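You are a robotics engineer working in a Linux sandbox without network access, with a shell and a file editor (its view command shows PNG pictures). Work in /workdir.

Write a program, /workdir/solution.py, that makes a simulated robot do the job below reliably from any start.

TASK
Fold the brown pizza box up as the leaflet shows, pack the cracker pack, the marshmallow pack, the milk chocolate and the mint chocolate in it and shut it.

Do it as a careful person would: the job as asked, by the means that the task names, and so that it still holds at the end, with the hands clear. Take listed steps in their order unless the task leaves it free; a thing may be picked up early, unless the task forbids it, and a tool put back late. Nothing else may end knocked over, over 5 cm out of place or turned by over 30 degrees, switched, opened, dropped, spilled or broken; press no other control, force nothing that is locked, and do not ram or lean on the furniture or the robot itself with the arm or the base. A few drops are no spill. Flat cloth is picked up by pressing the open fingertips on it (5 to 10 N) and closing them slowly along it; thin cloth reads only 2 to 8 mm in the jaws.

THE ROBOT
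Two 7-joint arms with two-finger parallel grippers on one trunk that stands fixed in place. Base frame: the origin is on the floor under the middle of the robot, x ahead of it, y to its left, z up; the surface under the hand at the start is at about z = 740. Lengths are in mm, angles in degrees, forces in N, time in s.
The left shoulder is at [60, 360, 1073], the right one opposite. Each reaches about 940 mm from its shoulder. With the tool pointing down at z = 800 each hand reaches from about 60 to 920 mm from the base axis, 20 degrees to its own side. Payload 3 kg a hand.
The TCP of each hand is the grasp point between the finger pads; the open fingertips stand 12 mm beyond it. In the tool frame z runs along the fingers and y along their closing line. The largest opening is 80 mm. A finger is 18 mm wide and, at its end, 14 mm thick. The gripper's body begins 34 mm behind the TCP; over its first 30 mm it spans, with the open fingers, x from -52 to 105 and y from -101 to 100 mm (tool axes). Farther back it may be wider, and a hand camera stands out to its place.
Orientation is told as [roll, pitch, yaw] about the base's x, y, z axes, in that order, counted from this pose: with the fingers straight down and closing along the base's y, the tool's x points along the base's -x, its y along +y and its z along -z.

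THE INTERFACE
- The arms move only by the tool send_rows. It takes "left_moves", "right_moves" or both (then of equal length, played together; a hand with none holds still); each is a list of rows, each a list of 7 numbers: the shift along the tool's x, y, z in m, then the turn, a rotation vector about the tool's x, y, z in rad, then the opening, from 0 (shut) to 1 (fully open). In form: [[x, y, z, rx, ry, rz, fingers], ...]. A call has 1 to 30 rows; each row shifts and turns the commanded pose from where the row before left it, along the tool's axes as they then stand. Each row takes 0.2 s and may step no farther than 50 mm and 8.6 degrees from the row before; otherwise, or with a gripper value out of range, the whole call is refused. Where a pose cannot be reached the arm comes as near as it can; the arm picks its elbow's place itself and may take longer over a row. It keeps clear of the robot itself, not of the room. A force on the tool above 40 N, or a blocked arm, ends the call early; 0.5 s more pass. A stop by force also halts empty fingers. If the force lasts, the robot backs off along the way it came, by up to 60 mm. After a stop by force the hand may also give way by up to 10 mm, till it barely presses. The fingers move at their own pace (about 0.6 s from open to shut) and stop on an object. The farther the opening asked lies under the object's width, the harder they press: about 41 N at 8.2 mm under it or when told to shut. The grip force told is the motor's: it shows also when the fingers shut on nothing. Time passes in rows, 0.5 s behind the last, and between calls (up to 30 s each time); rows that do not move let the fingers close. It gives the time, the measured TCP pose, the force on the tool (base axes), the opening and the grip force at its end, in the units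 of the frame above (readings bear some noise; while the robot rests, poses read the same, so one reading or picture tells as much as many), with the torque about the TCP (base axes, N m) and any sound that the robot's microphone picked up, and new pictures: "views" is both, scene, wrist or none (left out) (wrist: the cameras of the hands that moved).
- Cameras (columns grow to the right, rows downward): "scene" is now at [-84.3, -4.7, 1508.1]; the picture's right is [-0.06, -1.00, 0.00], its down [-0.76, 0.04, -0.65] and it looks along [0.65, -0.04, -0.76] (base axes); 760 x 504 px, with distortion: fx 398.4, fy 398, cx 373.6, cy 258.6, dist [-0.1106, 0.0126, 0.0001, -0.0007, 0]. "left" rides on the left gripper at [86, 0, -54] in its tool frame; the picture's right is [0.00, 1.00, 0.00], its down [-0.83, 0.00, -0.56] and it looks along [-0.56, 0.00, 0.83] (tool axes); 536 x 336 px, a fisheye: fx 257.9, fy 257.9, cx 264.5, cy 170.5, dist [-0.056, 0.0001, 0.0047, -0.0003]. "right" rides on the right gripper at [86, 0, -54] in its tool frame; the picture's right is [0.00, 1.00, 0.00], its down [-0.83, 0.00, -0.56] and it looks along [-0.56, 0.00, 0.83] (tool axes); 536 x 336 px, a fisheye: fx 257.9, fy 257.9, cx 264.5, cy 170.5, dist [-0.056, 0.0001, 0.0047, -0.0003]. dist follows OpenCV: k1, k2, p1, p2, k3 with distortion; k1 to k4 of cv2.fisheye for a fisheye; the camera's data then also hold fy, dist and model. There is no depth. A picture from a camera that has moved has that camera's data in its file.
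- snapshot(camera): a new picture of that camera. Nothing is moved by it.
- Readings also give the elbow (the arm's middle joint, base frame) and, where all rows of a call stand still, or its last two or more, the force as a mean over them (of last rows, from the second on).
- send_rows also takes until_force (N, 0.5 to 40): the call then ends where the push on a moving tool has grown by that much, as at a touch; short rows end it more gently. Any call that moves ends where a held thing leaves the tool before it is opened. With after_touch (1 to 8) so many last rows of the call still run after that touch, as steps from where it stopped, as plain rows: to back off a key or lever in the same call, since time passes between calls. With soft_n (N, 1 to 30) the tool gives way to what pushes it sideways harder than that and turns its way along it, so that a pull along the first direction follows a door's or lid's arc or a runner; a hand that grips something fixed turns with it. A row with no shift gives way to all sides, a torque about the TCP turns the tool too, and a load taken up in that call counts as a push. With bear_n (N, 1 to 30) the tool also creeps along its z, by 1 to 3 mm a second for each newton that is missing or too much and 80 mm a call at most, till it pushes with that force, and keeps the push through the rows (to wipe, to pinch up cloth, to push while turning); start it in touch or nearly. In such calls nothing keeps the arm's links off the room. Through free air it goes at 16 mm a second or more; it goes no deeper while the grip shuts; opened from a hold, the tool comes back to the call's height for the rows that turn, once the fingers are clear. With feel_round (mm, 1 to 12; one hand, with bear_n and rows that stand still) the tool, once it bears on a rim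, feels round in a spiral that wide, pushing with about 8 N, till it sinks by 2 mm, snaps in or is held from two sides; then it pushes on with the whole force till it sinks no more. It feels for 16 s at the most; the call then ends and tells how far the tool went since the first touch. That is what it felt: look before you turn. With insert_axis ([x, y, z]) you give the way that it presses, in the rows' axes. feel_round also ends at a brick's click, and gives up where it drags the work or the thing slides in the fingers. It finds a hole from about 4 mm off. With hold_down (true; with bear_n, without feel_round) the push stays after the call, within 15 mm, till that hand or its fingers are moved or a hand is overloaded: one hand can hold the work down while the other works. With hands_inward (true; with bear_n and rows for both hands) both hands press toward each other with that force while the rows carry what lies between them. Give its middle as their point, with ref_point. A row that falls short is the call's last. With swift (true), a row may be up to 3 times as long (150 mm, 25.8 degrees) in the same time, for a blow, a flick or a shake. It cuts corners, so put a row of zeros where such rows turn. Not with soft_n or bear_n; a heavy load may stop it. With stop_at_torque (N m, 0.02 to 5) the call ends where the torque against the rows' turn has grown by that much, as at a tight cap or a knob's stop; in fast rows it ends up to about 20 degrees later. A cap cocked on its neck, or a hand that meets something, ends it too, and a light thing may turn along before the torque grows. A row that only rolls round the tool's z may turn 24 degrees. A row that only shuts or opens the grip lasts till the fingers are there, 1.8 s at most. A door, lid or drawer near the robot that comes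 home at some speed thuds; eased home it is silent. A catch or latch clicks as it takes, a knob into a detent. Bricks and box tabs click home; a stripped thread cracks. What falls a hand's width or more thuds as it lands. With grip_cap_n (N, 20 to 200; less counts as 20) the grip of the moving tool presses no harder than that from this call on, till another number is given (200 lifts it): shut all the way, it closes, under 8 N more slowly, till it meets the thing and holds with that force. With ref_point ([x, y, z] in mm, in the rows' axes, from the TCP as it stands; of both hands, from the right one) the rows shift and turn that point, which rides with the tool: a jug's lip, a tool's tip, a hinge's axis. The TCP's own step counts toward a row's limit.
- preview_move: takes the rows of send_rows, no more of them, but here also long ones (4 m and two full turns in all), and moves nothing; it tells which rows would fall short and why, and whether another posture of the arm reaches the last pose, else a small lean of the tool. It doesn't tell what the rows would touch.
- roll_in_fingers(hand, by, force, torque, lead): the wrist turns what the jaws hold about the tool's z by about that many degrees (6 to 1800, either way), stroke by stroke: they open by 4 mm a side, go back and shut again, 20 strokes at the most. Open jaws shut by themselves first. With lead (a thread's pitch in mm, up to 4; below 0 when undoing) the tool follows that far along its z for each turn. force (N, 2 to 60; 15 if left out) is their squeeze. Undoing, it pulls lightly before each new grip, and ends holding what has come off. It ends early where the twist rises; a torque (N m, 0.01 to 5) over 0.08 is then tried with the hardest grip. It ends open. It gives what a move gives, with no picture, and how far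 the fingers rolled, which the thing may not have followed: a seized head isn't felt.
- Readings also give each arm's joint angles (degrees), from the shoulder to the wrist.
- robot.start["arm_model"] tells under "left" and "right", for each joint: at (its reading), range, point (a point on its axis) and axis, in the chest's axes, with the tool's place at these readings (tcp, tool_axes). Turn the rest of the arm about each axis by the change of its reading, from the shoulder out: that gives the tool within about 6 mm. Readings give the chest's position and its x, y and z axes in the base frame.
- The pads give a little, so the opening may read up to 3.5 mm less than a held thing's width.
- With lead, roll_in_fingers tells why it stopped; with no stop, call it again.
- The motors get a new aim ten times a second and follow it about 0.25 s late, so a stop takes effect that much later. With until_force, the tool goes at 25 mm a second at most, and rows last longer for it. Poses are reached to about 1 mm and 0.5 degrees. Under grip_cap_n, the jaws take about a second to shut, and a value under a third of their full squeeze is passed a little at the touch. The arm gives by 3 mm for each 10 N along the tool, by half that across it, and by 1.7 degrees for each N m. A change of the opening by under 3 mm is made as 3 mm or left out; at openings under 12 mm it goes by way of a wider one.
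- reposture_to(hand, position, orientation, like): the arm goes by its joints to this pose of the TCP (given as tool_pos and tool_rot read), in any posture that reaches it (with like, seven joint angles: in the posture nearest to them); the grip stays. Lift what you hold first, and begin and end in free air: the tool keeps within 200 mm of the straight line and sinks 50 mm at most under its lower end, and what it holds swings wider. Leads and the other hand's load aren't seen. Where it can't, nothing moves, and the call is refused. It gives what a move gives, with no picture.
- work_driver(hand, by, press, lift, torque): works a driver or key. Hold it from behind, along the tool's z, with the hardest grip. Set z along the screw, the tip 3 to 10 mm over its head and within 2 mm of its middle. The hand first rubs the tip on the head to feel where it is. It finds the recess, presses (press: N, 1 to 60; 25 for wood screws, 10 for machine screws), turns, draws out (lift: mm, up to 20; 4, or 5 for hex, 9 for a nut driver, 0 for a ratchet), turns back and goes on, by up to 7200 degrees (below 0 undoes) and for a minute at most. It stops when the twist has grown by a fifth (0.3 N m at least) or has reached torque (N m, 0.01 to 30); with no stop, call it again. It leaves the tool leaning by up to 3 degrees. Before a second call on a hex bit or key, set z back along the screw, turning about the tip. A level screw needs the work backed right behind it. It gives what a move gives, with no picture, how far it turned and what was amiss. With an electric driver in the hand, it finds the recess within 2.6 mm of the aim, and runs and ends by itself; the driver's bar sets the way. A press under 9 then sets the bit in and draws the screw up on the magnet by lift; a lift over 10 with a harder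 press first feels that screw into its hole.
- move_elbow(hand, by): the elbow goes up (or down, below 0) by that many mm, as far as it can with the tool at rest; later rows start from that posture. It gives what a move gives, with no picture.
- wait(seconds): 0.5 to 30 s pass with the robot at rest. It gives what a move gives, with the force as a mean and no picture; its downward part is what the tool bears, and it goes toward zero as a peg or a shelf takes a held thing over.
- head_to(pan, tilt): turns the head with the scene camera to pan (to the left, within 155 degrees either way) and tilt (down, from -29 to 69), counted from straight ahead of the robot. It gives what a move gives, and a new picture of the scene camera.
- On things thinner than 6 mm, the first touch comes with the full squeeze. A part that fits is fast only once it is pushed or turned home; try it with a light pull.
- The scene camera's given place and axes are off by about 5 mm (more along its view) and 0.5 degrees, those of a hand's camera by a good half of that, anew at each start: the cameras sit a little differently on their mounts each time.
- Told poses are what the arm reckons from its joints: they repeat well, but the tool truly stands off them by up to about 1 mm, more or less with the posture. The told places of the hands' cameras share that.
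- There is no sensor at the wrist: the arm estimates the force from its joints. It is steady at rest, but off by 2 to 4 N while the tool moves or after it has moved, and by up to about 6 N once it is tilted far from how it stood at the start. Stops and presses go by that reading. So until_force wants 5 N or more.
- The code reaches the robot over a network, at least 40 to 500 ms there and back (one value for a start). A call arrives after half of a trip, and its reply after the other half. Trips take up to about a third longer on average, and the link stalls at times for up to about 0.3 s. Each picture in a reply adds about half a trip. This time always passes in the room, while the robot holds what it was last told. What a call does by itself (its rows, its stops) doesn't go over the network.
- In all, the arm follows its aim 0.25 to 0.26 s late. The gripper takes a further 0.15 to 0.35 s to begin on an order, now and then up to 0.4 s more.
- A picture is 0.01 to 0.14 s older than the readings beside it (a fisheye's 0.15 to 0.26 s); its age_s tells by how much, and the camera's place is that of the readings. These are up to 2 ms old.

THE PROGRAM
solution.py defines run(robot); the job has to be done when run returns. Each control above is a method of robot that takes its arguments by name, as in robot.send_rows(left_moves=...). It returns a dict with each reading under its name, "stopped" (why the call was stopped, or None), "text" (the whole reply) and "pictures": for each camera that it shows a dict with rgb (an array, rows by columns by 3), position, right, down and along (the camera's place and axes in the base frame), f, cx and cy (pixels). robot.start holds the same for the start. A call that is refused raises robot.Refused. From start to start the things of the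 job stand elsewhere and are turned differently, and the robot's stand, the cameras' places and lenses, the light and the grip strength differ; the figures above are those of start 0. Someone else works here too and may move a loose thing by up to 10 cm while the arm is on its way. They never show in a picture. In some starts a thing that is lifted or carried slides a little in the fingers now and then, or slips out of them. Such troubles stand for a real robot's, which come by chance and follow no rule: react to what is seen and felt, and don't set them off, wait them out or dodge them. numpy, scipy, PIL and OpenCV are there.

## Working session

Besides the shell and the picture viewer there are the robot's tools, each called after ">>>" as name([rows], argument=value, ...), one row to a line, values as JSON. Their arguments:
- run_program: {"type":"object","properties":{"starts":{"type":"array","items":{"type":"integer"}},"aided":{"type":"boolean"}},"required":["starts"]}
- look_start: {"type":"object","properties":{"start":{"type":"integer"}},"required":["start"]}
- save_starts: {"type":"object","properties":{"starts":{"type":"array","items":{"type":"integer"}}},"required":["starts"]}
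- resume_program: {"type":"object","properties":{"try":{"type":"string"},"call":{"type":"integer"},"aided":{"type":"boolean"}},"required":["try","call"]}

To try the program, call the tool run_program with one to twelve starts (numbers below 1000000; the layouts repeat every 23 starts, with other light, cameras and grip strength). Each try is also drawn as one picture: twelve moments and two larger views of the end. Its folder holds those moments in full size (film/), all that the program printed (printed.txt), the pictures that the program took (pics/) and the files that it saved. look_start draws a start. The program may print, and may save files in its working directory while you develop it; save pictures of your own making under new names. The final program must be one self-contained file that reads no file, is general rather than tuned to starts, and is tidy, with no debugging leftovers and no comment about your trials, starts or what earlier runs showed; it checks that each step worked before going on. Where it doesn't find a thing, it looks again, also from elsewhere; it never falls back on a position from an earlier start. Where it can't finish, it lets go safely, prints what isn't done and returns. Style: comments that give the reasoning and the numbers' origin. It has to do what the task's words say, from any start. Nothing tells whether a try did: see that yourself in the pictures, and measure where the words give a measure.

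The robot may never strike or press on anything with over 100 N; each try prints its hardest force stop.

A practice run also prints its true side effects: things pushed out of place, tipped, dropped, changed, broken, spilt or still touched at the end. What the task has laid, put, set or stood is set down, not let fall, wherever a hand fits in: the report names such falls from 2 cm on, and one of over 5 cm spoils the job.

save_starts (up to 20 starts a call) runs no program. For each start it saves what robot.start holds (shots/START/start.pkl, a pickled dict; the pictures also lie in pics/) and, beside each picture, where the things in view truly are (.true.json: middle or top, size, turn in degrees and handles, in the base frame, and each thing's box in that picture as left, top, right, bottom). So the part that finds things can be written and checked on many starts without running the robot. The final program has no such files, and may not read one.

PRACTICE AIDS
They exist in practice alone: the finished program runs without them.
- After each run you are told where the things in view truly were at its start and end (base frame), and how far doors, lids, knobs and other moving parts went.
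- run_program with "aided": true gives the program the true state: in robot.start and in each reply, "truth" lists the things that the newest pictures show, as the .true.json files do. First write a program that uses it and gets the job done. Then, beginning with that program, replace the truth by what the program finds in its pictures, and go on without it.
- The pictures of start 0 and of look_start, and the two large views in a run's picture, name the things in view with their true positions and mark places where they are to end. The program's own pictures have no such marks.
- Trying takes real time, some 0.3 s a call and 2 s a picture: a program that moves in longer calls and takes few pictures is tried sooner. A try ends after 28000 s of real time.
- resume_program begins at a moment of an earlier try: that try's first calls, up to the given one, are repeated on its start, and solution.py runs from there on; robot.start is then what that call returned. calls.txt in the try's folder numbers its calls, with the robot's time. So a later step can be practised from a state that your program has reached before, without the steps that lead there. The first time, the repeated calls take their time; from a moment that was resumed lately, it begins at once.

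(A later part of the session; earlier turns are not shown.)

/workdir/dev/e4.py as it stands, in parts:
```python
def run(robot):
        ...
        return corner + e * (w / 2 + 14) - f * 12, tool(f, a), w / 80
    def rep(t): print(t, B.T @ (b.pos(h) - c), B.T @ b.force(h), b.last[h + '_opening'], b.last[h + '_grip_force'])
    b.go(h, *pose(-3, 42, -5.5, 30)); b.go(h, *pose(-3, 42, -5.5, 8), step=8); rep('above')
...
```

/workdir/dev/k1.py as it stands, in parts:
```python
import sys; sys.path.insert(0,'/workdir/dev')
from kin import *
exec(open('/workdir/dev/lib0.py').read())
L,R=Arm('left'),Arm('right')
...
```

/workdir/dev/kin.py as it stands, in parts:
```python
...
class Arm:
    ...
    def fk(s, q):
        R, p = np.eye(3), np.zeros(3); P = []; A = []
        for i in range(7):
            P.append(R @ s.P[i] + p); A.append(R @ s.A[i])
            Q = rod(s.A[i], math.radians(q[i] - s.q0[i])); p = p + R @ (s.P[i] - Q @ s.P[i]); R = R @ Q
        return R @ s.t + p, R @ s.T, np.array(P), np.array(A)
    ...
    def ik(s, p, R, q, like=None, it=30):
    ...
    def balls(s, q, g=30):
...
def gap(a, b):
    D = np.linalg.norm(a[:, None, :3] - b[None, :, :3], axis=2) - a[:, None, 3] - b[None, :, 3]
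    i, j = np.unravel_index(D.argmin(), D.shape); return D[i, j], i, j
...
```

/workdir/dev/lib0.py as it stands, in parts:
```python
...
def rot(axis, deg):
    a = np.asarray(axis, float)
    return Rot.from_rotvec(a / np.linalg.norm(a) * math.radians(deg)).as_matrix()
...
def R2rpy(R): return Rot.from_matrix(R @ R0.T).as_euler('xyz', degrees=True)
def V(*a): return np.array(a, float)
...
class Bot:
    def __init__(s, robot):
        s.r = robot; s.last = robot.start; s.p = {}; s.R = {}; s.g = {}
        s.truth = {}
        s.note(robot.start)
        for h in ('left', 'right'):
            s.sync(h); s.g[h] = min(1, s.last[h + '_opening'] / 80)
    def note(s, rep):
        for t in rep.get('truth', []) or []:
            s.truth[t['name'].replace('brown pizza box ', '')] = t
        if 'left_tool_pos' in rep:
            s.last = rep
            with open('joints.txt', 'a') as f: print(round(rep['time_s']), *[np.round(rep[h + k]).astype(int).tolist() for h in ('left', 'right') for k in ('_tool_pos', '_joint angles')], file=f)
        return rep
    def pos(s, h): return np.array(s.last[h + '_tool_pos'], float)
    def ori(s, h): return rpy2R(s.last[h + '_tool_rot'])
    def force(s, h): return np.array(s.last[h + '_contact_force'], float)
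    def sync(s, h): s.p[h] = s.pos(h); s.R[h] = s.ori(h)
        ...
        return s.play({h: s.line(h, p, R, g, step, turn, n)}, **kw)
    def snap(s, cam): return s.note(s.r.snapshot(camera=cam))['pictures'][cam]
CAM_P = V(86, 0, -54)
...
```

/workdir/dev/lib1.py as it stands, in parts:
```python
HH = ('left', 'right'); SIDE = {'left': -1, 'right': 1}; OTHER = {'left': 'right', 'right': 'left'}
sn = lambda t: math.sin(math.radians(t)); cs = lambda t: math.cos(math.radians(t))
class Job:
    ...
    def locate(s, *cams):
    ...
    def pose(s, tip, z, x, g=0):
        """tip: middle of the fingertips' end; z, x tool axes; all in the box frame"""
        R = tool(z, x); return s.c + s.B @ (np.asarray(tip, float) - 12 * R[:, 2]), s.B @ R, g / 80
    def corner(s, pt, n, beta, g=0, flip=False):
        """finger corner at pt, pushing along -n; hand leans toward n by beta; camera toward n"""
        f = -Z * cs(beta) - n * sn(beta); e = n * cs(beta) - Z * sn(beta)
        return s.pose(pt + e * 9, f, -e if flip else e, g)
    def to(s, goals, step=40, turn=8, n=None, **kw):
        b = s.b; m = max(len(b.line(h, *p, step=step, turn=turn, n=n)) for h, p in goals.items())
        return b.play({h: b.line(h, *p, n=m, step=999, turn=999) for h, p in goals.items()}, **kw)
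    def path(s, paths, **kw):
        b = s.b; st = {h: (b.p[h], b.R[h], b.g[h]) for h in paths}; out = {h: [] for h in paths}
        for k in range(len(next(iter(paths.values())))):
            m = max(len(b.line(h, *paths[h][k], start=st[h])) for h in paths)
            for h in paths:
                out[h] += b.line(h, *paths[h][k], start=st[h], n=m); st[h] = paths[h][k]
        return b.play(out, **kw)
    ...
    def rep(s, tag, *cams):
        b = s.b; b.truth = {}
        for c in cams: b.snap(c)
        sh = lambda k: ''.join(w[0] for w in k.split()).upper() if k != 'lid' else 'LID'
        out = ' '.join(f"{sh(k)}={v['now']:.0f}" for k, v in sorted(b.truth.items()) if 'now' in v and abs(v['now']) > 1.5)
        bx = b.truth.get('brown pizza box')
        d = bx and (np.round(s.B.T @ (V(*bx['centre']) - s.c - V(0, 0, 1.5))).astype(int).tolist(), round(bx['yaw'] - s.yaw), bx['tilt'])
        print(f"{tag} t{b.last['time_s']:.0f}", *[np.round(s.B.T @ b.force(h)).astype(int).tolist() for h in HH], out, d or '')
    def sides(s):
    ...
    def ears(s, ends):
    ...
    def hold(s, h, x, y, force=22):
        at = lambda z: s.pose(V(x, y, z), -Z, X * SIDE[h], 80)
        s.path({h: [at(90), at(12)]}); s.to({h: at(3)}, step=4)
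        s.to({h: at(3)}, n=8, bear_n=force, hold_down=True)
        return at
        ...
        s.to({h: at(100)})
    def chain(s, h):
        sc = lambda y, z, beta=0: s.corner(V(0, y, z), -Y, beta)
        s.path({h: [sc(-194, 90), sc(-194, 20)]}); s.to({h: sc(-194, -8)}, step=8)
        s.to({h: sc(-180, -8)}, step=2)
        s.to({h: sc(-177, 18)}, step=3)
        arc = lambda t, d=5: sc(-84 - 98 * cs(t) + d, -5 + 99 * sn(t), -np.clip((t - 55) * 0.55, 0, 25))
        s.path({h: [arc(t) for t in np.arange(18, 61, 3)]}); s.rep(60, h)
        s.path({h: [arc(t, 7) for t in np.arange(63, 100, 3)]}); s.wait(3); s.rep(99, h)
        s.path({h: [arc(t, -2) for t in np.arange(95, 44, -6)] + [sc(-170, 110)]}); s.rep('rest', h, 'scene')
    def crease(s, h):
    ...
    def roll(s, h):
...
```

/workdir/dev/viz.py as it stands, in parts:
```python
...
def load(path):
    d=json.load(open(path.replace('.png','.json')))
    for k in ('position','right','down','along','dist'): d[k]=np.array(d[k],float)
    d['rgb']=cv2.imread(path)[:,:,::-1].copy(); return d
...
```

```bash
cd /workdir; cat > dev/dry.py <<'E'
"""kinematic stand-in for the robot: min-norm IK, reports arm-arm gap, reach and joint margins"""
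import sys, os, pickle; sys.path.insert(0,'/workdir/dev')
from kin import *
R0_ = np.diag([-1.0, 1.0, -1.0])
class Dry:
    class Refused(Exception): pass
    dry = True
    def __init__(s, n=17, q=None):
        st = pickle.load(open(f'/workdir/shots/{n}/start.pkl', 'rb')); s.st = st
        s.A = {h: Arm(h, st) for h in ('left', 'right')}; s.q = {h: np.array((q or {}).get(h, st[h + '_joint angles']), float) for h in s.A}
        s.cmd = {h: s.A[h].fk(s.q[h])[:2] for h in s.A}; s.g = {h: 1 for h in s.A}; s.t = 0; s.reset()
        s.start = dict(st); s.start.update(s.reply())
    def reset(s): s.gap = (999, 0, 0, None); s.err = 0; s.marg = (999, '')
    def reply(s):
        r = dict(time_s=s.t, stopped=None, text='', pictures={})
        for h in s.A:
            p, R = s.cmd[h]
            r.update({h + '_tool_pos': list(p), h + '_tool_rot': list(Rot.from_matrix(R @ R0_.T).as_euler('xyz', degrees=True)), h + '_contact_force': [0, 0, 0], h + '_moment': [0, 0, 0], h + '_opening': s.g[h] * 80, h + '_grip_force': 0, h + '_joint angles': list(s.q[h])})
        return r
    def check(s):
        g = gap(*[s.A[h].balls(s.q[h], s.g[h] * 80) for h in s.A])
        if g[0] < s.gap[0]: s.gap = (*g, [np.round(s.cmd[h][0]).astype(int).tolist() for h in s.A])
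        for h in s.A:
            m = np.minimum(s.q[h] - s.A[h].lim[:, 0], s.A[h].lim[:, 1] - s.q[h])
            if m.min() < s.marg[0]: s.marg = (m.min(), h[0] + str(m.argmin() + 1))
    def send_rows(s, left_moves=None, right_moves=None, **kw):
        mv = {h: m for h, m in (('left', left_moves), ('right', right_moves)) if m}
        for k in range(len(next(iter(mv.values())))):
            for h, m in mv.items():
                p, R = s.cmd[h]; row = np.array(m[k]); p = p + R @ row[:3] * 1000; R = R @ Rot.from_rotvec(row[3:6]).as_matrix()
                assert np.linalg.norm(row[:3]) <= 0.0501 and np.linalg.norm(row[3:6]) <= math.radians(8.6), row
                s.cmd[h] = (p, R); s.g[h] = row[6]; s.q[h], e = s.A[h].ik(p, R, s.q[h], it=8); s.err = max(s.err, e)
            s.t += 0.2; s.check()
        s.t += 0.9; return s.reply()
    def reposture_to(s, hand, position, orientation, like):
        p, R = np.array(position), Rot.from_euler('xyz', orientation, degrees=True).as_matrix() @ R0_
        like = np.array(like, float); q0 = s.q[hand]; q, e = s.A[hand].ik(p, R, like, like, 60); s.err = max(s.err, e); s.cmd[hand] = (p, R)
        for k in np.linspace(0, 1, 10): s.q[hand] = q0 + (q - q0) * k; s.check()
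        s.t += 3; return s.reply()
    def wait(s, seconds): s.t += seconds; return s.reply()
    def snapshot(s, camera): r = s.reply(); r['pictures'] = {camera: None}; return r
    def report(s, tag):
        print(f'{str(tag):14.14s} t{s.t:4.0f} gap {s.gap[0]:4.0f} {s.gap[1:]} err {s.err:.0f} lim {s.marg[0]:.0f}{s.marg[1]}', *[np.round(s.q[h]).astype(int).tolist() for h in s.A]); s.reset()
E
cat > dev/k2.py <<'E'
import sys; sys.path.insert(0,'/workdir/dev')
from dry import *
os.chdir('/tmp')
exec(open('/workdir/dev/lib0.py').read()); exec(open('/workdir/dev/lib1.py').read())
Job.rep=lambda s,tag,*a: s.r.report(tag)
for c in ((492,-103),(490,-50),(520,0)):
    print(c)
    d=Dry(); j=Job(d); j.c=V(*c,740); j.yaw=-90; j.B=rot(Z,-90)
    j.sides()
    j.ears({'right': 1, 'left': -1}); j.ears({'right': -1, 'left': 1})
    j.hold('right', 0, 205, 22); j.rep('hold')
    j.chain('left'); j.crease('left'); j.roll('left')
E
time python3 dev/k2.py | cut -c1-170 | head -24
```

```text
(492, -103)
sides          t  34 gap   66 (np.int64(10), np.int64(10), [[517, -28, 784], [517, -178, 784]]) err 0 lim 29r4 [7, 42, 30, 121, -12, 11, -50] [-19, 33, 36, 140, 8, 9, -86
rest           t  39 gap   66 (np.int64(10), np.int64(10), [[517, -27, 785], [517, -179, 785]]) err 0 lim 31r4 [15, 25, 20, 124, -15, 33, -44] [4, 13, 10, 143, -5, 25, -7
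rest           t  64 gap  -21 (np.int64(15), np.int64(23), [[418, -65, 837], [566, -141, 837]]) err 0 lim 33r4 [34, 24, 16, 126, -12, 32, -22] [5, 24, 18, 127, -14, 31, -
rest           t  92 gap   15 (np.int64(10), np.int64(0), [[537, -46, 783], [397, -143, 783]]) err 0 lim 10r4 [23, 39, 18, 101, -17, 43, -50] [28, 7, 3, 152, -1, 20, -48]
hold           t 100 gap    2 (np.int64(15), np.int64(23), [[567, 22, 842], [697, -103, 842]]) err 0 lim 14r4 [17, 31, 17, 114, -14, 37, -47] [22, 50, 0, 91, 0, 38, -68]
60             t 114 gap   -7 (np.int64(15), np.int64(24), [[497, -9, 842], [697, -103, 755]]) err 0 lim 40l4 [48, 23, 9, 126, -2, 32, 58] [22, 50, 0, 91, 0, 38, -68]
99             t 121 gap  -79 (np.int64(16), np.int64(25), [[416, -103, 848], [697, -103, 755]]) err 0 lim 49r2 [35, 34, 14, 104, 11, 60, 40] [22, 50, 0, 91, 0, 38, -68]
rest           t 124 gap  -78 (np.int64(16), np.int64(25), [[411, -103, 848], [697, -103, 755]]) err 0 lim 42l4 [53, 17, 8, 132, -5, 32, 65] [22, 50, 0, 91, 0, 38, -68]
grip 0.0       t 130 gap   53 (np.int64(16), np.int64(29), [[318, -103, 861], [697, -103, 755]]) err 0 lim 41l4 [61, 25, -2, 129, -72, 28, 35] [22, 50, 0, 91, 0, 38, -68]
(55, 100)      t 133 gap  -13 (np.int64(16), np.int64(25), [[389, -103, 825], [697, -103, 755]]) err 0 lim 45l4 [25, 32, 28, 118, -11, 40, -31] [22, 50, 0, 91, 0, 38, -68
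(40, 128)      t 136 gap  -55 (np.int64(16), np.int64(24), [[397, -103, 813], [697, -103, 755]]) err 0 lim 49r2 [16, 48, 34, 99, 3, 66, -45] [22, 50, 0, 91, 0, 38, -68]
rest           t 144 gap  -54 (np.int64(16), np.int64(24), [[397, -103, 811], [697, -103, 755]]) err 0 lim 49r2 [22, 28, 31, 117, -6, 47, -34] [22, 50, 0, 91, 0, 38, -68]
(76, 140)      t 149 gap   18 (np.int64(16), np.int64(26), [[357, -103, 872], [697, -103, 755]]) err 0 lim 43l4 [30, 28, 24, 123, -21, 33, -21] [22, 50, 0, 91, 0, 38, -68
(90, 180)      t 152 gap    4 (np.int64(16), np.int64(25), [[419, -103, 802], [697, -103, 755]]) err 0 lim 49r2 [30, 34, 22, 118, -23, 32, -22] [22, 50, 0, 91, 0, 38, -68
40             t 154 gap    5 (np.int64(16), np.int64(25), [[418, -103, 801], [697, -103, 755]]) err 0 lim 49r2 [30, 35, 21, 118, -24, 31, -22] [22, 50, 0, 91, 0, 38, -68
30             t 156 gap   13 (np.int64(16), np.int64(25), [[415, -103, 790], [697, -103, 755]]) err 0 lim 49r2 [31, 36, 21, 118, -24, 30, -21] [22, 50, 0, 91, 0, 38, -68
22             t 158 gap   18 (np.int64(16), np.int64(25), [[415, -103, 780], [697, -103, 755]]) err 0 lim 49r2 [31, 37, 20, 117, -25, 30, -21] [22, 50, 0, 91, 0, 38, -68
28             t 160 gap   21 (np.int64(16), np.int64(25), [[417, -103, 772], [697, -103, 755]]) err 0 lim 49r2 [31, 38, 20, 117, -25, 30, -21] [22, 50, 0, 91, 0, 38, -68
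18             t 162 gap   22 (np.int64(16), np.int64(25), [[416, -103, 772], [697, -103, 755]]) err 0 lim 49r2 [31, 37, 20, 118, -25, 29, -20] [22, 50, 0, 91, 0, 38, -68
pinch 6.0      t 165 gap   25 (np.int64(16), np.int64(25), [[412, -103, 772], [697, -103, 755]]) err 0 lim 49r2 [32, 37, 20, 118, -25, 29, -20] [22, 50, 0, 91, 0, 38, -68
[]
open           t 166 gap   25 (np.int64(16), np.int64(25), [[411, -103, 772], [697, -103, 755]]) err 0 lim 49r2 [32, 37, 20, 118, -25, 29, -20] [22, 50, 0, 91, 0, 38, -68
rest           t 167 gap   -2 (np.int64(16), np.int64(26), [[411, -103, 852], [697, -103, 755]]) err 0 lim 49r2 [27, 27, 25, 120, -19, 37, -24] [22, 50, 0, 91, 0, 38, -68
real	0m2.877s
user	0m2.951s
sys	0m0.078s
```

```bash
cd /workdir; sed -i 's/s.gap = (\*g, /s.gap = (g[0], int(g[1]), int(g[2]), /' dev/dry.py; cat > dev/k2.py <<'E'
import sys; sys.path.insert(0,'/workdir/dev')
from dry import *
os.chdir('/tmp')
exec(open('/workdir/dev/lib0.py').read()); exec(open('/workdir/dev/lib1.py').read())
Job.rep=lambda s,tag,*a: s.r.report(tag)
def swivel(j,h,like):
    b=j.b; b.note(j.r.reposture_to(hand=h,position=list(b.p[h]),orientation=list(R2rpy(b.R[h])),like=like)); b.sync(h)
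for c in ((490,-50),):
  for sw in (0,40,70,100):
    print(c,sw)
    d=Dry(); j=Job(d); j.c=V(*c,740); j.yaw=-90; j.B=rot(Z,-90)
    j.to({h:j.corner(V(SIDE[h]*131,25,90),X*SIDE[h],0) for h in HH})
    for h in HH:
        q=d.q[h].copy(); q[0]-=sw; q[2]+=sw; q[4]-=sw*0.7; swivel(j,h,q)
    j.rep('start')
    j.sides()
    j.ears({'right': 1, 'left': -1}); j.ears({'right': -1, 'left': 1})
E
python3 dev/k2.py | cut -c1-190
```

```text
(490, -50) 0
start          t   9 gap  164 (23, 23, [[515, 90, 842], [515, -190, 842]]) err 0 lim 29r4 [15, 20, 15, 131, -10, 30, -52] [14, 14, 6, 140, -3, 26, -67]
sides          t  42 gap   66 (10, 10, [[515, 25, 784], [515, -125, 784]]) err 0 lim 36r4 [1, 39, 31, 128, -5, 9, -60] [-10, 34, 33, 137, 10, 8, -82]
rest           t  46 gap   66 (10, 10, [[515, 26, 785], [515, -126, 785]]) err 0 lim 34r4 [15, 20, 15, 131, -11, 30, -51] [14, 14, 7, 140, -4, 26, -66]
rest           t  72 gap  -14 (15, 23, [[416, -12, 837], [564, -88, 837]]) err 0 lim 28l4 [36, 19, 9, 134, -6, 28, -29] [14, 26, 14, 122, -11, 33, -64]
rest           t  99 gap    3 (23, 15, [[564, -12, 837], [416, -88, 837]]) err 0 lim 15r4 [24, 33, 13, 110, -11, 38, -56] [36, 11, 1, 147, -1, 22, -42]
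(490, -50) 40
start          t   9 gap  164 (23, 23, [[515, 90, 842], [515, -190, 842]]) err 0 lim 29r4 [-17, 28, 46, 130, -36, 35, -34] [-23, 19, 40, 139, -26, 29, -51]
sides          t  42 gap   66 (10, 10, [[515, 25, 784], [515, -125, 784]]) err 0 lim 38r4 [-14, 47, 42, 125, -44, 15, -32] [-25, 41, 41, 135, -33, 11, -49]
rest           t  46 gap   66 (10, 10, [[515, 26, 785], [515, -126, 785]]) err 0 lim 35r4 [-17, 29, 46, 129, -37, 36, -34] [-23, 20, 41, 139, -27, 29, -49]
rest           t  72 gap   15 (10, 8, [[445, 7, 783], [585, -90, 783]]) err 0 lim 32l4 [-3, 28, 47, 132, -37, 34, -8] [-13, 34, 41, 120, -36, 39, -48]
rest           t  99 gap   15 (10, 0, [[535, 7, 783], [395, -90, 783]]) err 0 lim 18r4 [-5, 44, 45, 108, -42, 47, -38] [-12, 16, 45, 146, -27, 25, -23]
(490, -50) 70
start          t   9 gap  164 (23, 23, [[515, 90, 842], [515, -190, 842]]) err 0 lim 29r4 [-31, 39, 60, 128, -53, 44, -24] [-42, 29, 58, 137, -45, 35, -38]
sides          t  42 gap   66 (10, 10, [[515, 25, 784], [515, -125, 784]]) err 0 lim 40r4 [-24, 57, 52, 122, -64, 24, -20] [-34, 48, 48, 132, -55, 17, -34]
rest           t  46 gap   66 (10, 10, [[515, 26, 785], [515, -126, 785]]) err 0 lim 37r4 [-30, 40, 60, 127, -53, 44, -24] [-40, 29, 57, 137, -44, 35, -38]
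rest           t  72 gap   15 (10, 8, [[445, 7, 783], [585, -90, 783]]) err 0 lim 33l4 [-18, 40, 62, 130, -56, 44, 4] [-24, 41, 53, 119, -49, 45, -40]
rest           t  99 gap   15 (10, 0, [[535, 7, 783], [395, -90, 783]]) err 0 lim 21r4 [-15, 53, 58, 106, -56, 55, -31] [-32, 27, 63, 144, -49, 33, -8]
(490, -50) 100
start          t   9 gap  125 (23, 23, [[515, 90, 842], [515, -190, 842]]) err 0 lim 6l3 [-126, -21, 158, 131, 15, 30, -70] [-51, 40, 67, 136, -58, 44, -30]
sides          t  42 gap   67 (10, 10, [[515, 21, 781], [515, -121, 781]]) err 4 lim 0l3 [-126, -35, 164, 122, 67, 26, -110] [-42, 57, 56, 130, -69, 26, -26]
rest           t  46 gap   66 (10, 10, [[515, 26, 785], [515, -126, 785]]) err 0 lim 0l3 [-106, -27, 139, 129, 32, 34, -81] [-50, 39, 67, 135, -58, 43, -30]
rest           t  72 gap   15 (10, 8, [[445, 7, 783], [585, -90, 783]]) err 0 lim 3l3 [-85, -27, 134, 132, 36, 33, -59] [-31, 49, 61, 118, -58, 51, -35]
rest           t  99 gap  -60 (23, 15, [[558, -11, 783], [422, -89, 783]]) err 0 lim 11l3 [-107, -40, 141, 108, 36, 44, -86] [-41, 40, 71, 142, -63, 43, 0]
```

```bash
cd /workdir; python3 - <<'E'
s=open('dev/lib1.py').read()
a=s.index("        for h in HH:\n            s.path({h: [at(h, a, 0) for a in np.linspace(0, 148"); b=s.index("    def chain(s, h):")
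s=s[:a]+'''        for h in HH:
            s.path({h: [at(h, a, 0) for a in np.linspace(0, 148, 20)[1:]]}); s.wait(3)
            s.path({h: [at(h, a, 0) for a in np.linspace(148, 95, 8)[1:]]})
        both(95, 26, n=2); both(95, 26, 85); s.rep('rest', 'left', 'right')
        s.to({h: s.pose(V(SIDE[h] * 125, ends[h] * 75, 90), -Z, X * SIDE[h], 34) for h in HH})
    def ready(s, h, pose, like):
        b = s.b; b.note(s.r.reposture_to(hand=h, position=list(map(float, pose[0])), orientation=list(map(float, R2rpy(pose[1]))), like=like)); b.sync(h)
    def hold(s, h, x, y, lean=30, press=7):
        at = lambda z: s.corner(V(x, y, z), X * SIDE[h], -lean, 80) if lean < 0 else s.pose(V(x, y, z + 9 * sn(lean)), -Z * cs(lean) - X * SIDE[h] * sn(lean), X * SIDE[h], 80)
        s.path({h: [at(90), at(12)]}); s.to({h: at(3 - press)}, step=4)
        return at
    def carry(s, c, yaw, y=25):
        at = lambda h, x, z: s.corner(V(SIDE[h] * x, y, z), X * SIDE[h], -3)
        both = lambda *a, **k: s.to({h: at(h, *a) for h in HH}, **k)
        both(133, 60); both(133, 8); both(133, 1, step=2); both(124, 1, step=1.5); both(124, 6, step=2); s.rep('lift', 'left')
        c0, y0 = s.c, s.yaw; P = {h: [] for h in HH}; n = int(max(np.linalg.norm(V(*c, 740) - c0) / 10, abs(yaw - y0) / 3)) + 1
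        for k in np.linspace(0, 1, n + 1)[1:]:
            s.c = c0 + (V(*c, 740) - c0) * k; s.yaw = y0 + (yaw - y0) * k; s.B = rot(Z, s.yaw)
            for h in HH: P[h].append(at(h, 124, 6))
        s.path(P); s.rep('carried', 'left')
        both(124, 1, step=2); both(133, 1, step=3); both(133, 60)
'''+s[b:]
open('dev/lib1.py','w').write(s)
E
cat > dev/e11.py <<'E'
LIKE = [-25, 30, 53, 133, -42, 36, -36]
def front(j):
    j.hold('right', 0, 205); j.rep('hold')
    j.chain('left'); j.crease('left'); j.roll('left')
def run(robot):
    j = Job(robot); j.locate(); print(j.c, j.yaw)
    for h in HH: j.ready(h, j.corner(V(SIDE[h] * 133, 25, 90), X * SIDE[h], 0), LIKE)
    j.carry((492, -103), -90)
    j.locate('right', 'scene'); print(j.c, j.yaw)
    j.sides()
    j.ears({'right': 1, 'left': -1}); j.ears({'right': -1, 'left': 1})
    j.locate('left', 'right', 'scene'); j.rep('all', 'scene')
    j.to({'left': j.pose(V(-150, -150, 120), -Z, -X, 0)})
    front(j)
E
cat > dev/dr.py <<'E'
import sys; sys.path.insert(0,'/workdir/dev')
from dry import *
os.chdir('/tmp')
for f in ('lib0','lib1',sys.argv[1]): exec(open(f'/workdir/dev/{f}.py').read())
Job.rep=lambda s,tag,*a: s.r.report(tag)
n=int(sys.argv[2]); tb=[t for t in json.load(open(f'/workdir/shots/{n}/pics/000_scene.true.json'))['things'] if t['name']=='brown pizza box'][0]
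def loc(s,*a):
    if s.c is None: s.c=V(*tb['centre'][:2],740); s.yaw=tb['yaw']; s.B=rot(Z,s.yaw)
Job.locate=loc
run(Dry(n))
E
python3 dev/dr.py e11 17 | cut -c1-170
```

```text
[ 447. -141.  740.] -92.0
lift           t  14 gap   96 (16, 8, [[477, 0, 842], [470, -248, 1045]]) err 0 lim 22r4 [0, 45, 40, 118, -52, 38, -15] [-32, 29, 34, 145, -60, 21, -31]
carried        t  16 gap  142 (15, 15, [[517, 29, 758], [517, -235, 758]]) err 0 lim 31r4 [-4, 45, 39, 117, -51, 38, -20] [-28, 35, 36, 135, -56, 28, -34]
[ 492. -103.  740.] -90.0
sides          t  53 gap   66 (10, 10, [[517, -28, 784], [517, -178, 784]]) err 0 lim 35r4 [-10, 53, 44, 117, -50, 19, -24] [-39, 45, 47, 136, -47, 15, -46]
rest           t  57 gap   66 (10, 10, [[517, -27, 785], [517, -179, 785]]) err 0 lim 34r4 [-14, 36, 49, 122, -42, 41, -26] [-43, 23, 54, 140, -38, 31, -48]
rest           t  87 gap    1 (9, 9, [[415, -66, 783], [593, -145, 783]]) err 0 lim 35r4 [-1, 36, 50, 123, -44, 41, -5] [-27, 36, 50, 123, -44, 40, -42]
rest           t 120 gap    1 (1, 1, [[569, -66, 783], [391, -145, 783]]) err 0 lim 15r4 [0, 50, 47, 98, -45, 53, -29] [-39, 19, 64, 150, -41, 27, -24]
all            t 121 gap   77 (0, 10, [[569, -37, 839], [415, -169, 839]]) err 0 lim 16r4 [-12, 42, 49, 111, -44, 47, -29] [-65, 14, 77, 158, -37, 23, -44]
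hold           t 128 gap  157 (10, 10, [[455, 34, 857], [417, -228, 842]]) err 0 lim 16r4 [-38, 14, 81, 151, -29, 30, -21] [-28, 70, 51, 96, -34, 31, -64]
60             t 142 gap  134 (14, 24, [[356, -103, 833], [697, -109, 751]]) err 0 lim 24l4 [17, 30, 39, 125, -28, 36, 76] [-28, 70, 51, 96, -34, 31, -64]
99             t 149 gap   40 (14, 23, [[427, -103, 847], [697, -109, 751]]) err 0 lim 29r2 [8, 44, 45, 104, -13, 60, 56] [-28, 70, 51, 96, -34, 31, -64]
rest           t 152 gap   54 (14, 23, [[411, -103, 848], [697, -109, 751]]) err 0 lim 29r2 [18, 22, 42, 131, -26, 35, 80] [-28, 70, 51, 96, -34, 31, -64]
grip 0.0       t 158 gap  141 (8, 23, [[357, -103, 819], [697, -109, 751]]) err 0 lim 29r2 [28, 29, 33, 128, -84, 41, 39] [-28, 70, 51, 96, -34, 31, -64]
(55, 100)      t 161 gap   82 (9, 22, [[389, -103, 825], [697, -109, 751]]) err 0 lim 29r2 [3, 43, 51, 117, -36, 47, -15] [-28, 70, 51, 96, -34, 31, -64]
(40, 128)      t 164 gap   16 (15, 23, [[399, -103, 807], [697, -109, 751]]) err 0 lim 29r2 [0, 61, 54, 98, -20, 69, -30] [-28, 70, 51, 96, -34, 31, -64]
rest           t 172 gap   26 (15, 23, [[397, -103, 811], [697, -109, 751]]) err 0 lim 29r2 [-1, 41, 56, 115, -30, 52, -19] [-28, 70, 51, 96, -34, 31, -64]
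(76, 140)      t 177 gap   84 (9, 23, [[389, -103, 828], [697, -109, 751]]) err 0 lim 29r2 [7, 38, 47, 120, -44, 40, -6] [-28, 70, 51, 96, -34, 31, -64]
(90, 180)      t 180 gap   72 (9, 22, [[419, -103, 802], [697, -109, 751]]) err 0 lim 29r2 [9, 43, 44, 116, -46, 40, -8] [-28, 70, 51, 96, -34, 31, -64]
40             t 182 gap   73 (9, 22, [[418, -103, 801], [697, -109, 751]]) err 0 lim 29r2 [10, 44, 43, 116, -47, 39, -7] [-28, 70, 51, 96, -34, 31, -64]
30             t 184 gap   79 (9, 22, [[415, -103, 790], [697, -109, 751]]) err 0 lim 29r2 [10, 45, 41, 115, -48, 39, -7] [-28, 70, 51, 96, -34, 31, -64]
22             t 186 gap   78 (8, 8, [[415, -103, 774], [697, -109, 751]]) err 0 lim 29r2 [11, 46, 41, 115, -49, 38, -6] [-28, 70, 51, 96, -34, 31, -64]
28             t 188 gap   76 (8, 8, [[417, -103, 772], [697, -109, 751]]) err 0 lim 29r2 [11, 46, 40, 115, -49, 38, -6] [-28, 70, 51, 96, -34, 31, -64]
18             t 190 gap   77 (8, 8, [[416, -103, 772], [697, -109, 751]]) err 0 lim 29r2 [11, 46, 40, 115, -49, 38, -6] [-28, 70, 51, 96, -34, 31, -64]
pinch 6.0      t 192 gap   81 (8, 8, [[412, -103, 772], [697, -109, 751]]) err 0 lim 29r2 [11, 46, 40, 115, -49, 38, -6] [-28, 70, 51, 96, -34, 31, -64]
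[]
open           t 194 gap   81 (8, 8, [[412, -103, 772], [697, -109, 751]]) err 0 lim 29r2 [11, 46, 40, 115, -49, 38, -6] [-28, 70, 51, 96, -34, 31, -64]
rest           t 195 gap   62 (9, 23, [[412, -103, 852], [697, -109, 751]]) err 0 lim 29r2 [5, 37, 49, 118, -41, 44, -10] [-28, 70, 51, 96, -34, 31, -64]
```

```bash
cd /workdir; python3 - <<'E'
s=open('dev/lib1.py').read()
s=s.replace('''[1:]]}); s.wait(3)
            s.path({h: [at(h, a, 0) for a in np.linspace(148, 95, 8)[1:]]})
        both(95, 26, n=2); both(95, 26, 85)''','''[1:]]})
        s.wait(3)
        s.path({h: [at(h, a, 0) for a in np.linspace(148, 100, 7)[1:]] for h in HH})
        both(100, 26, n=2); both(100, 26, 85)''')
open('dev/lib1.py','w').write(s)
E
sed -i "s/j.hold('right', 0, 205); j.rep/j.hold('right', 0, 215, 35); j.rep/" dev/e11.py; python3 dev/dr.py e11 17 | cut -c1-60 | sed -n 7,17p; cat dev/lib0.py dev/lib1.py dev/e11.py > solution.py
```

```text
rest           t  83 gap   15 (10, 8, [[447, -46, 783], [587
rest           t 110 gap   15 (10, 0, [[537, -46, 783], [397
all            t 111 gap   77 (0, 10, [[566, -36, 839], [418
hold           t 118 gap  157 (10, 10, [[454, 34, 857], [417
60             t 132 gap  150 (14, 24, [[356, -103, 833], [7
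99             t 139 gap   56 (14, 23, [[427, -103, 847], [7
rest           t 142 gap   71 (14, 23, [[411, -103, 848], [7
grip 0.0       t 148 gap  155 (8, 23, [[357, -103, 819], [70
(55, 100)      t 151 gap   95 (9, 22, [[389, -103, 825], [70
(40, 128)      t 154 gap   31 (15, 23, [[399, -103, 807], [7
rest           t 162 gap   42 (15, 23, [[397, -103, 811], [7
```

>>> run_program(starts=[17], aided=true)

```text
start 17: the program ran to its end; ended at 177 s after 116 calls; force stops 1, the hardest at 42 N; side effects: smores lid is still touched; picture: runs/023_start17/film.png
truly, at the start (base frame, mm): brown pizza box middle [447.0, -141.0, 741.0], turned -92.0 degrees; cracker pack middle [753.0, 64.0, 751.0], turned 23.0 degrees; brown pizza box inside top [449.0, -141.0, 743.0], turned -92.0 degrees; marshmallow pack middle [484.0, 157.0, 752.0], turned -56.0 degrees; milk chocolate middle [607.0, 43.0, 748.0], turned -151.0 degrees; mint chocolate middle [442.0, 52.0, 748.0], turned -12.0 degrees; brown pizza box right side middle [443.0, -244.0, 741.0], turned to 0.0 degrees (shut 90.0, open 0.0); brown pizza box right back ear middle [550.0, -248.0, 741.0], turned to 0.0 degrees (shut 90.0, open 0.0); brown pizza box back wall middle [555.0, -145.0, 741.0], turned to -0.0 degrees (shut 90.0, open 0.0); brown pizza box right front ear middle [333.0, -239.0, 741.0], turned to -0.0 degrees (shut 90.0, open 0.0); brown pizza box front wall middle [339.0, -136.0, 741.0], turned to -0.0 degrees (shut 90.0, open 0.0); brown pizza box right lid wing middle [657.0, -243.0, 741.0], turned to 0.0 degrees (shut 90.0, open 0.0); brown pizza box wall top middle [311.0, -135.0, 741.0], turned to -0.0 degrees (shut 90.0, open 0.0); brown pizza box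 left side middle [451.0, -38.0, 741.0], turned to 0.0 degrees (shut 90.0, open 0.0); brown pizza box lid middle [658.0, -150.0, 741.0], turned to 0.0 degrees (shut 90.0, open 0.0); brown pizza box inner wall middle [285.0, -134.0, 741.0], turned to -0.0 degrees (shut 90.0, open 0.0)
truly, at the end (base frame, mm): brown pizza box middle [487.0, -103.0, 741.0], turned -90.0 degrees; cracker pack middle [753.0, 66.0, 751.0], turned 21.0 degrees; brown pizza box inside top [489.0, -103.0, 743.0], turned -90.0 degrees; marshmallow pack middle [484.0, 157.0, 752.0], turned -56.0 degrees; milk chocolate middle [607.0, 50.0, 748.0], turned -157.0 degrees; mint chocolate middle [442.0, 52.0, 748.0], turned -12.0 degrees; brown pizza box lid middle [699.0, -102.0, 741.0], turned to 0.0 degrees (shut 90.0, open 0.0); brown pizza box inner wall middle [393.0, -103.0, 799.0], turned to 70.9 degrees (shut 90.0, open 0.0); brown pizza box wall top middle [374.0, -103.0, 783.0], turned to 24.9 degrees (shut 90.0, open 0.0); brown pizza box right lid wing middle [702.0, -195.0, 742.0], turned to 0.2 degrees (shut 90.0, open 0.0); brown pizza box lid flap middle [797.0, -102.0, 742.0], turned to 0.1 degrees (shut 90.0, open 0.0); brown pizza box front wall middle [389.0, -103.0, 761.0], turned to 52.9 degrees (shut 90.0, open 0.0); brown pizza box left front ear middle [405.0, -49.0, 770.0], turned to 87.1 degrees (shut 90.0, open 0.0); brown pizza box left lid wing middle [702.0, -9.0, 742.0], turned to 0.1 degrees (shut 90.0, open 0.0); brown pizza box back wall middle [596.0, -102.0, 741.0], turned to -0.0 degrees (shut 90.0, open 0.0); brown pizza box right side middle [488.0, -185.0, 765.0], turned to 81.5 degrees (shut 90.0, open 0.0)
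truly, parts that move: brown pizza box right side turns from 90 (shut) to 0 (open) degrees: 0 at the start, 0 to 139.5 on the way, 81.5 at the end; brown pizza box right back ear turns from 90 (shut) to 0 (open) degrees: 0 at the start, -7 to 146.9 on the way, 83.8 at the end; brown pizza box back wall turns from 90 (shut) to 0 (open) degrees: -0 at the start, -0.9 to 3.3 on the way, -0 at the end; brown pizza box right front ear turns from 90 (shut) to 0 (open) degrees: -0 at the start, -6.7 to 147.9 on the way, 84.4 at the end; brown pizza box front wall turns from 90 (shut) to 0 (open) degrees: -0 at the start, -0 to 93 on the way, 52.9 at the end; brown pizza box right lid wing turns from 90 (shut) to 0 (open) degrees: 0 at the start, 0 to 0.2 on the way, 0.2 at the end; brown pizza box wall top turns from 90 (shut) to 0 (open) degrees: -0 at the start, -0.5 to 53.7 on the way, 24.9 at the end; brown pizza box left side turns from 90 (shut) to 0 (open) degrees: 0 at the start, 0 to 139.4 on the way, 81.5 at the end
[ 446.3 -140.6  740. ] -92.3421510088095
lift t12 [-10, 0, 0] [10, -1, 0]  ([0, 1, 4], 0, 0)
carried t13 [-8, -1, 0] [8, 0, -2]  ([0, 1, 4], 0, 0)
[ 491.5 -103.   740. ] -89.83033385744406
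sides t46 [-6, 0, 6] [5, 0, 4] LBE=-7 LFE=-7 LS=139 RBE=-7 RFE=-7 RS=140 ([1, 2, 0], 0, 0)
rest t50 [-1, 0, 0] [1, -1, 0] LS=81 RS=81 ([1, 2, 0], 0, 0)
   SHORT 46 ['left hand out of reach, approached as far as the arm can: row 1 (row 1: the arm would meet the other arm; short by 19.0 mm and 0.0 degrees)']
rest t75 [-1, -1, 1] [1, 0, -1] LFE=89 LS=80 RBE=84 RS=81 ([-2, 0, 0], 1, 0)
rest t102 [-1, 1, 1] [0, -1, 0] LBE=87 LFE=87 LS=81 RBE=84 RFE=84 RS=80 ([-1, 1, 0], 0, 0)
all t103 [-1, 1, 1] [0, 0, -1] LBE=87 LFE=87 LS=81 RFE=84 RS=80 ([0, 1, 0], 0, 0)
hold t109 [-1, 0, 1] [3, -5, 15]  
60 t122 [-1, -3, 2] [2, 4, 13] FW=51 IW=9 LFE=87 RFE=84 WT=10 ([1, 4, 0], 0, 0)
99 t129 [-2, -2, 2] [2, 3, 13] FW=91 IW=10 LFE=97 RFE=96 WT=12 ([0, 5, 0], 0, 0)
rest t132 [-1, 0, 2] [2, 2, 14] FW=50 LFE=87 RBE=84 RFE=84 ([0, 4, 0], 0, 0)
grip 2.4 t138 [-2, -1, 3] [2, 3, 13] FW=52 IW=3 LFE=87 RFE=84 WT=2 ([0, 4, 0], 0, 0)
(55, 100) t141 [-4, -1, 7] [2, 1, 13] FW=55 IW=30 LFE=87 RFE=84 WT=14 ([1, 3, 0], 0, 0)
(40, 128) t144 [-1, -3, 6] [2, 1, 13] FW=41 IW=76 LFE=87 RFE=84 WT=13 ([1, 3, 0], 0, 0)
rest t152 [-1, -1, 0] [2, 1, 13] FW=48 IW=42 LFE=87 RFE=84 ([1, 3, 0], 0, 0)
(76, 140) t156 [-2, -2, 3] [2, 0, 13] FW=79 IW=59 LFE=87 RBE=84 RFE=87 WT=5 ([1, 3, 0], 0, 0)
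(90, 180) t160 [-3, -7, 13] [3, 1, 12] FW=93 IW=78 LFE=108 LS=81 RFE=105 WT=13 ([1, 3, 0], 0, 0)
40 t162 [-7, -2, 30] [3, 1, 12] FW=93 IW=81 LFE=108 LS=81 RFE=105 WT=14 ([1, 3, 0], 0, 0)
   STOP row 4 (left hand): F passed its limit at 42 N (); the commanded pose is now the measured one
30 t163 [0, 0, 3] [1, 1, 1] FW=91 IW=87 LFE=93 LS=82 RFE=93 WT=10 ([1, 5, 0], 0, 0)
22 t167 [-2, 3, 23] [1, 0, 2] FW=91 IW=108 LFE=91 RFE=91 WT=24 ([1, 5, 0], 0, 0)
28 t169 [0, 1, 8] [1, -2, 3] FW=90 IW=113 LFE=91 RFE=91 RS=86 WT=33 ([1, -5, 0], 0, 0)
18 t172 [1, 2, 3] [1, -2, 3] FW=90 IW=123 LFE=90 RFE=90 RS=87 WT=38 ([1, -5, 0], 0, 0)
pinch 10.6 t174 [-3, -4, 2] [1, 1, 2] FW=90 IW=122 LFE=90 RFE=90 RS=88 WT=54 ([1, -4, 0], 0, 0)
[]
open t176 [-2, 1, 1] [1, 0, 3] FW=89 IW=111 LFE=89 RFE=90 RS=87 WT=39 ([1, -4, 0], 0, 0)
rest t177 [-2, 0, 1] [2, -1, 3] FW=53 IW=71 LFE=87 RFE=84 WT=25 ([1, -5, 0], 0, 0)
```

```bash
cd /workdir; cat runs/023_start17/calls.txt | tail -52 | tr '\n' ';'; python3 dev/mont.py last 'pics/*left.png' 3 0.9 -12:
```

```text
65 112.5 s send_rows;66 114.0 s send_rows;67 116.0 s send_rows;68 118.4 s send_rows;69 122.0 s send_rows;70 122.1 s snapshot;71 125.3 s send_rows;72 128.8 s wait;73 128.9 s snapshot;74 131.9 s send_rows;75 132.0 s snapshot;76 132.1 s snapshot;77 135.1 s send_rows;78 136.5 s send_rows;79 138.2 s send_rows;80 138.3 s snapshot;81 141.1 s send_rows;82 141.2 s snapshot;83 141.3 s snapshot;84 144.1 s send_rows;85 144.2 s snapshot;86 144.3 s snapshot;87 147.9 s wait;88 149.5 s send_rows;89 150.9 s send_rows;90 151.8 s send_rows;91 151.9 s snapshot;92 152.0 s snapshot;93 153.4 s send_rows;94 156.4 s send_rows;95 156.5 s snapshot;96 156.6 s snapshot;97 159.8 s send_rows;98 159.8 s snapshot;99 159.9 s snapshot;100 161.8 s send_rows;101 161.8 s snapshot;102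 163.1 s send_rows;103 163.2 s snapshot;104 167.0 s send_rows;105 167.1 s snapshot;106 169.3 s send_rows;107 169.4 s snapshot;108 171.6 s send_rows;109 171.7 s snapshot;110 174.3 s send_rows;111 174.3 s snapshot;112 175.8 s send_rows;113 175.8 s snapshot;114 176.8 s send_rows;115 176.9 s snapshot;116 177.0 s snapshot;25 files
```

View /tmp/a.png

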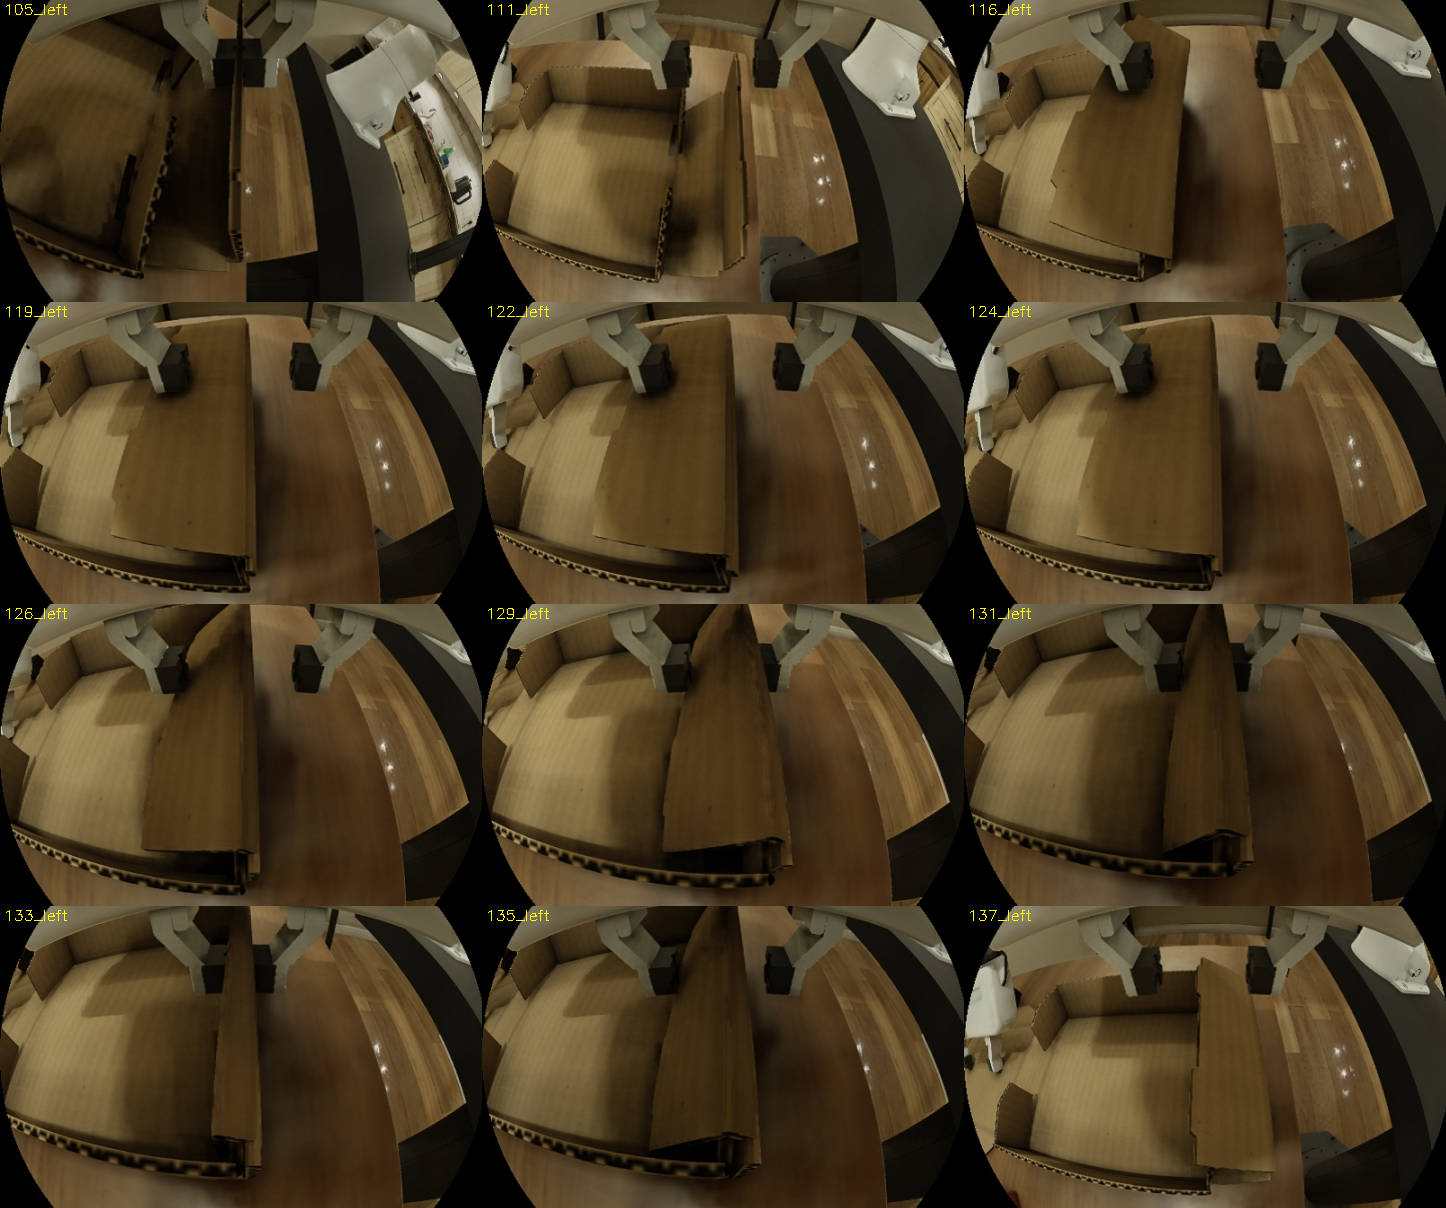

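```bash
cd /workdir
cat > dev/e12.py <<'E'
def sounds(r): return [l for l in r['text'].split('\n') if 'sound' in l or 'click' in l or 'hear' in l]
def run(robot):
    s = Job(robot); s.locate('left', 'scene'); h = 'left'; print(s.c, s.yaw)
    # pad faces: inner finger at yi, outer finger at yo
    at = lambda yi, yo, z: s.pose(V(0, (yi + yo) / 2, z), -Z, X * SIDE[h], yi - yo)
    def on(phi, psi, r=42):
        y = -84 - 47.5 * cs(phi) - r * cs(psi) - 1.5 * sn(psi) + 8 * max(0, psi - 140) / 40
        return at(y - 14, y - 54, 1.5 + 47.5 * sn(phi) + r * sn(psi) - 1.5 * cs(psi))
    s.path({h: [at(-149, -189, 125), at(-149, -189, 78)]})
    s.path({h: [on(*p) for p in np.linspace((48, 100), (74, 140), 10)]}); s.rep('140', h)
    s.path({h: [at(-62, -102, 70), at(-56, -96, 62), at(-54, -94, 54)]}); s.rep('54', h)
    for a in ((-55, -93, 44), (-57, -91, 34), (-60, -89, 24), (-66, -87, 16), (-73.5, -86.5, 13), (-73.5, -86.5, 8), (-73.5, -86.5, 4)):
        r = s.to({h: at(*a)}, step=3, n=4); s.rep(f"{a} {s.b.last[h + '_opening']}", h); print(sounds(r))
    s.to({h: at(-73.5, -86.5, 12)}, step=3); s.rep('up', h)
    s.to({h: at(-60, -100, 12)}, n=2); s.rep('open', h)
    s.to({h: at(-60, -100, 100)}); s.rep('rest', h, 'scene')
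E
cat dev/lib0.py dev/lib1.py dev/e12.py > solution.py
```

```text
(no output)
```

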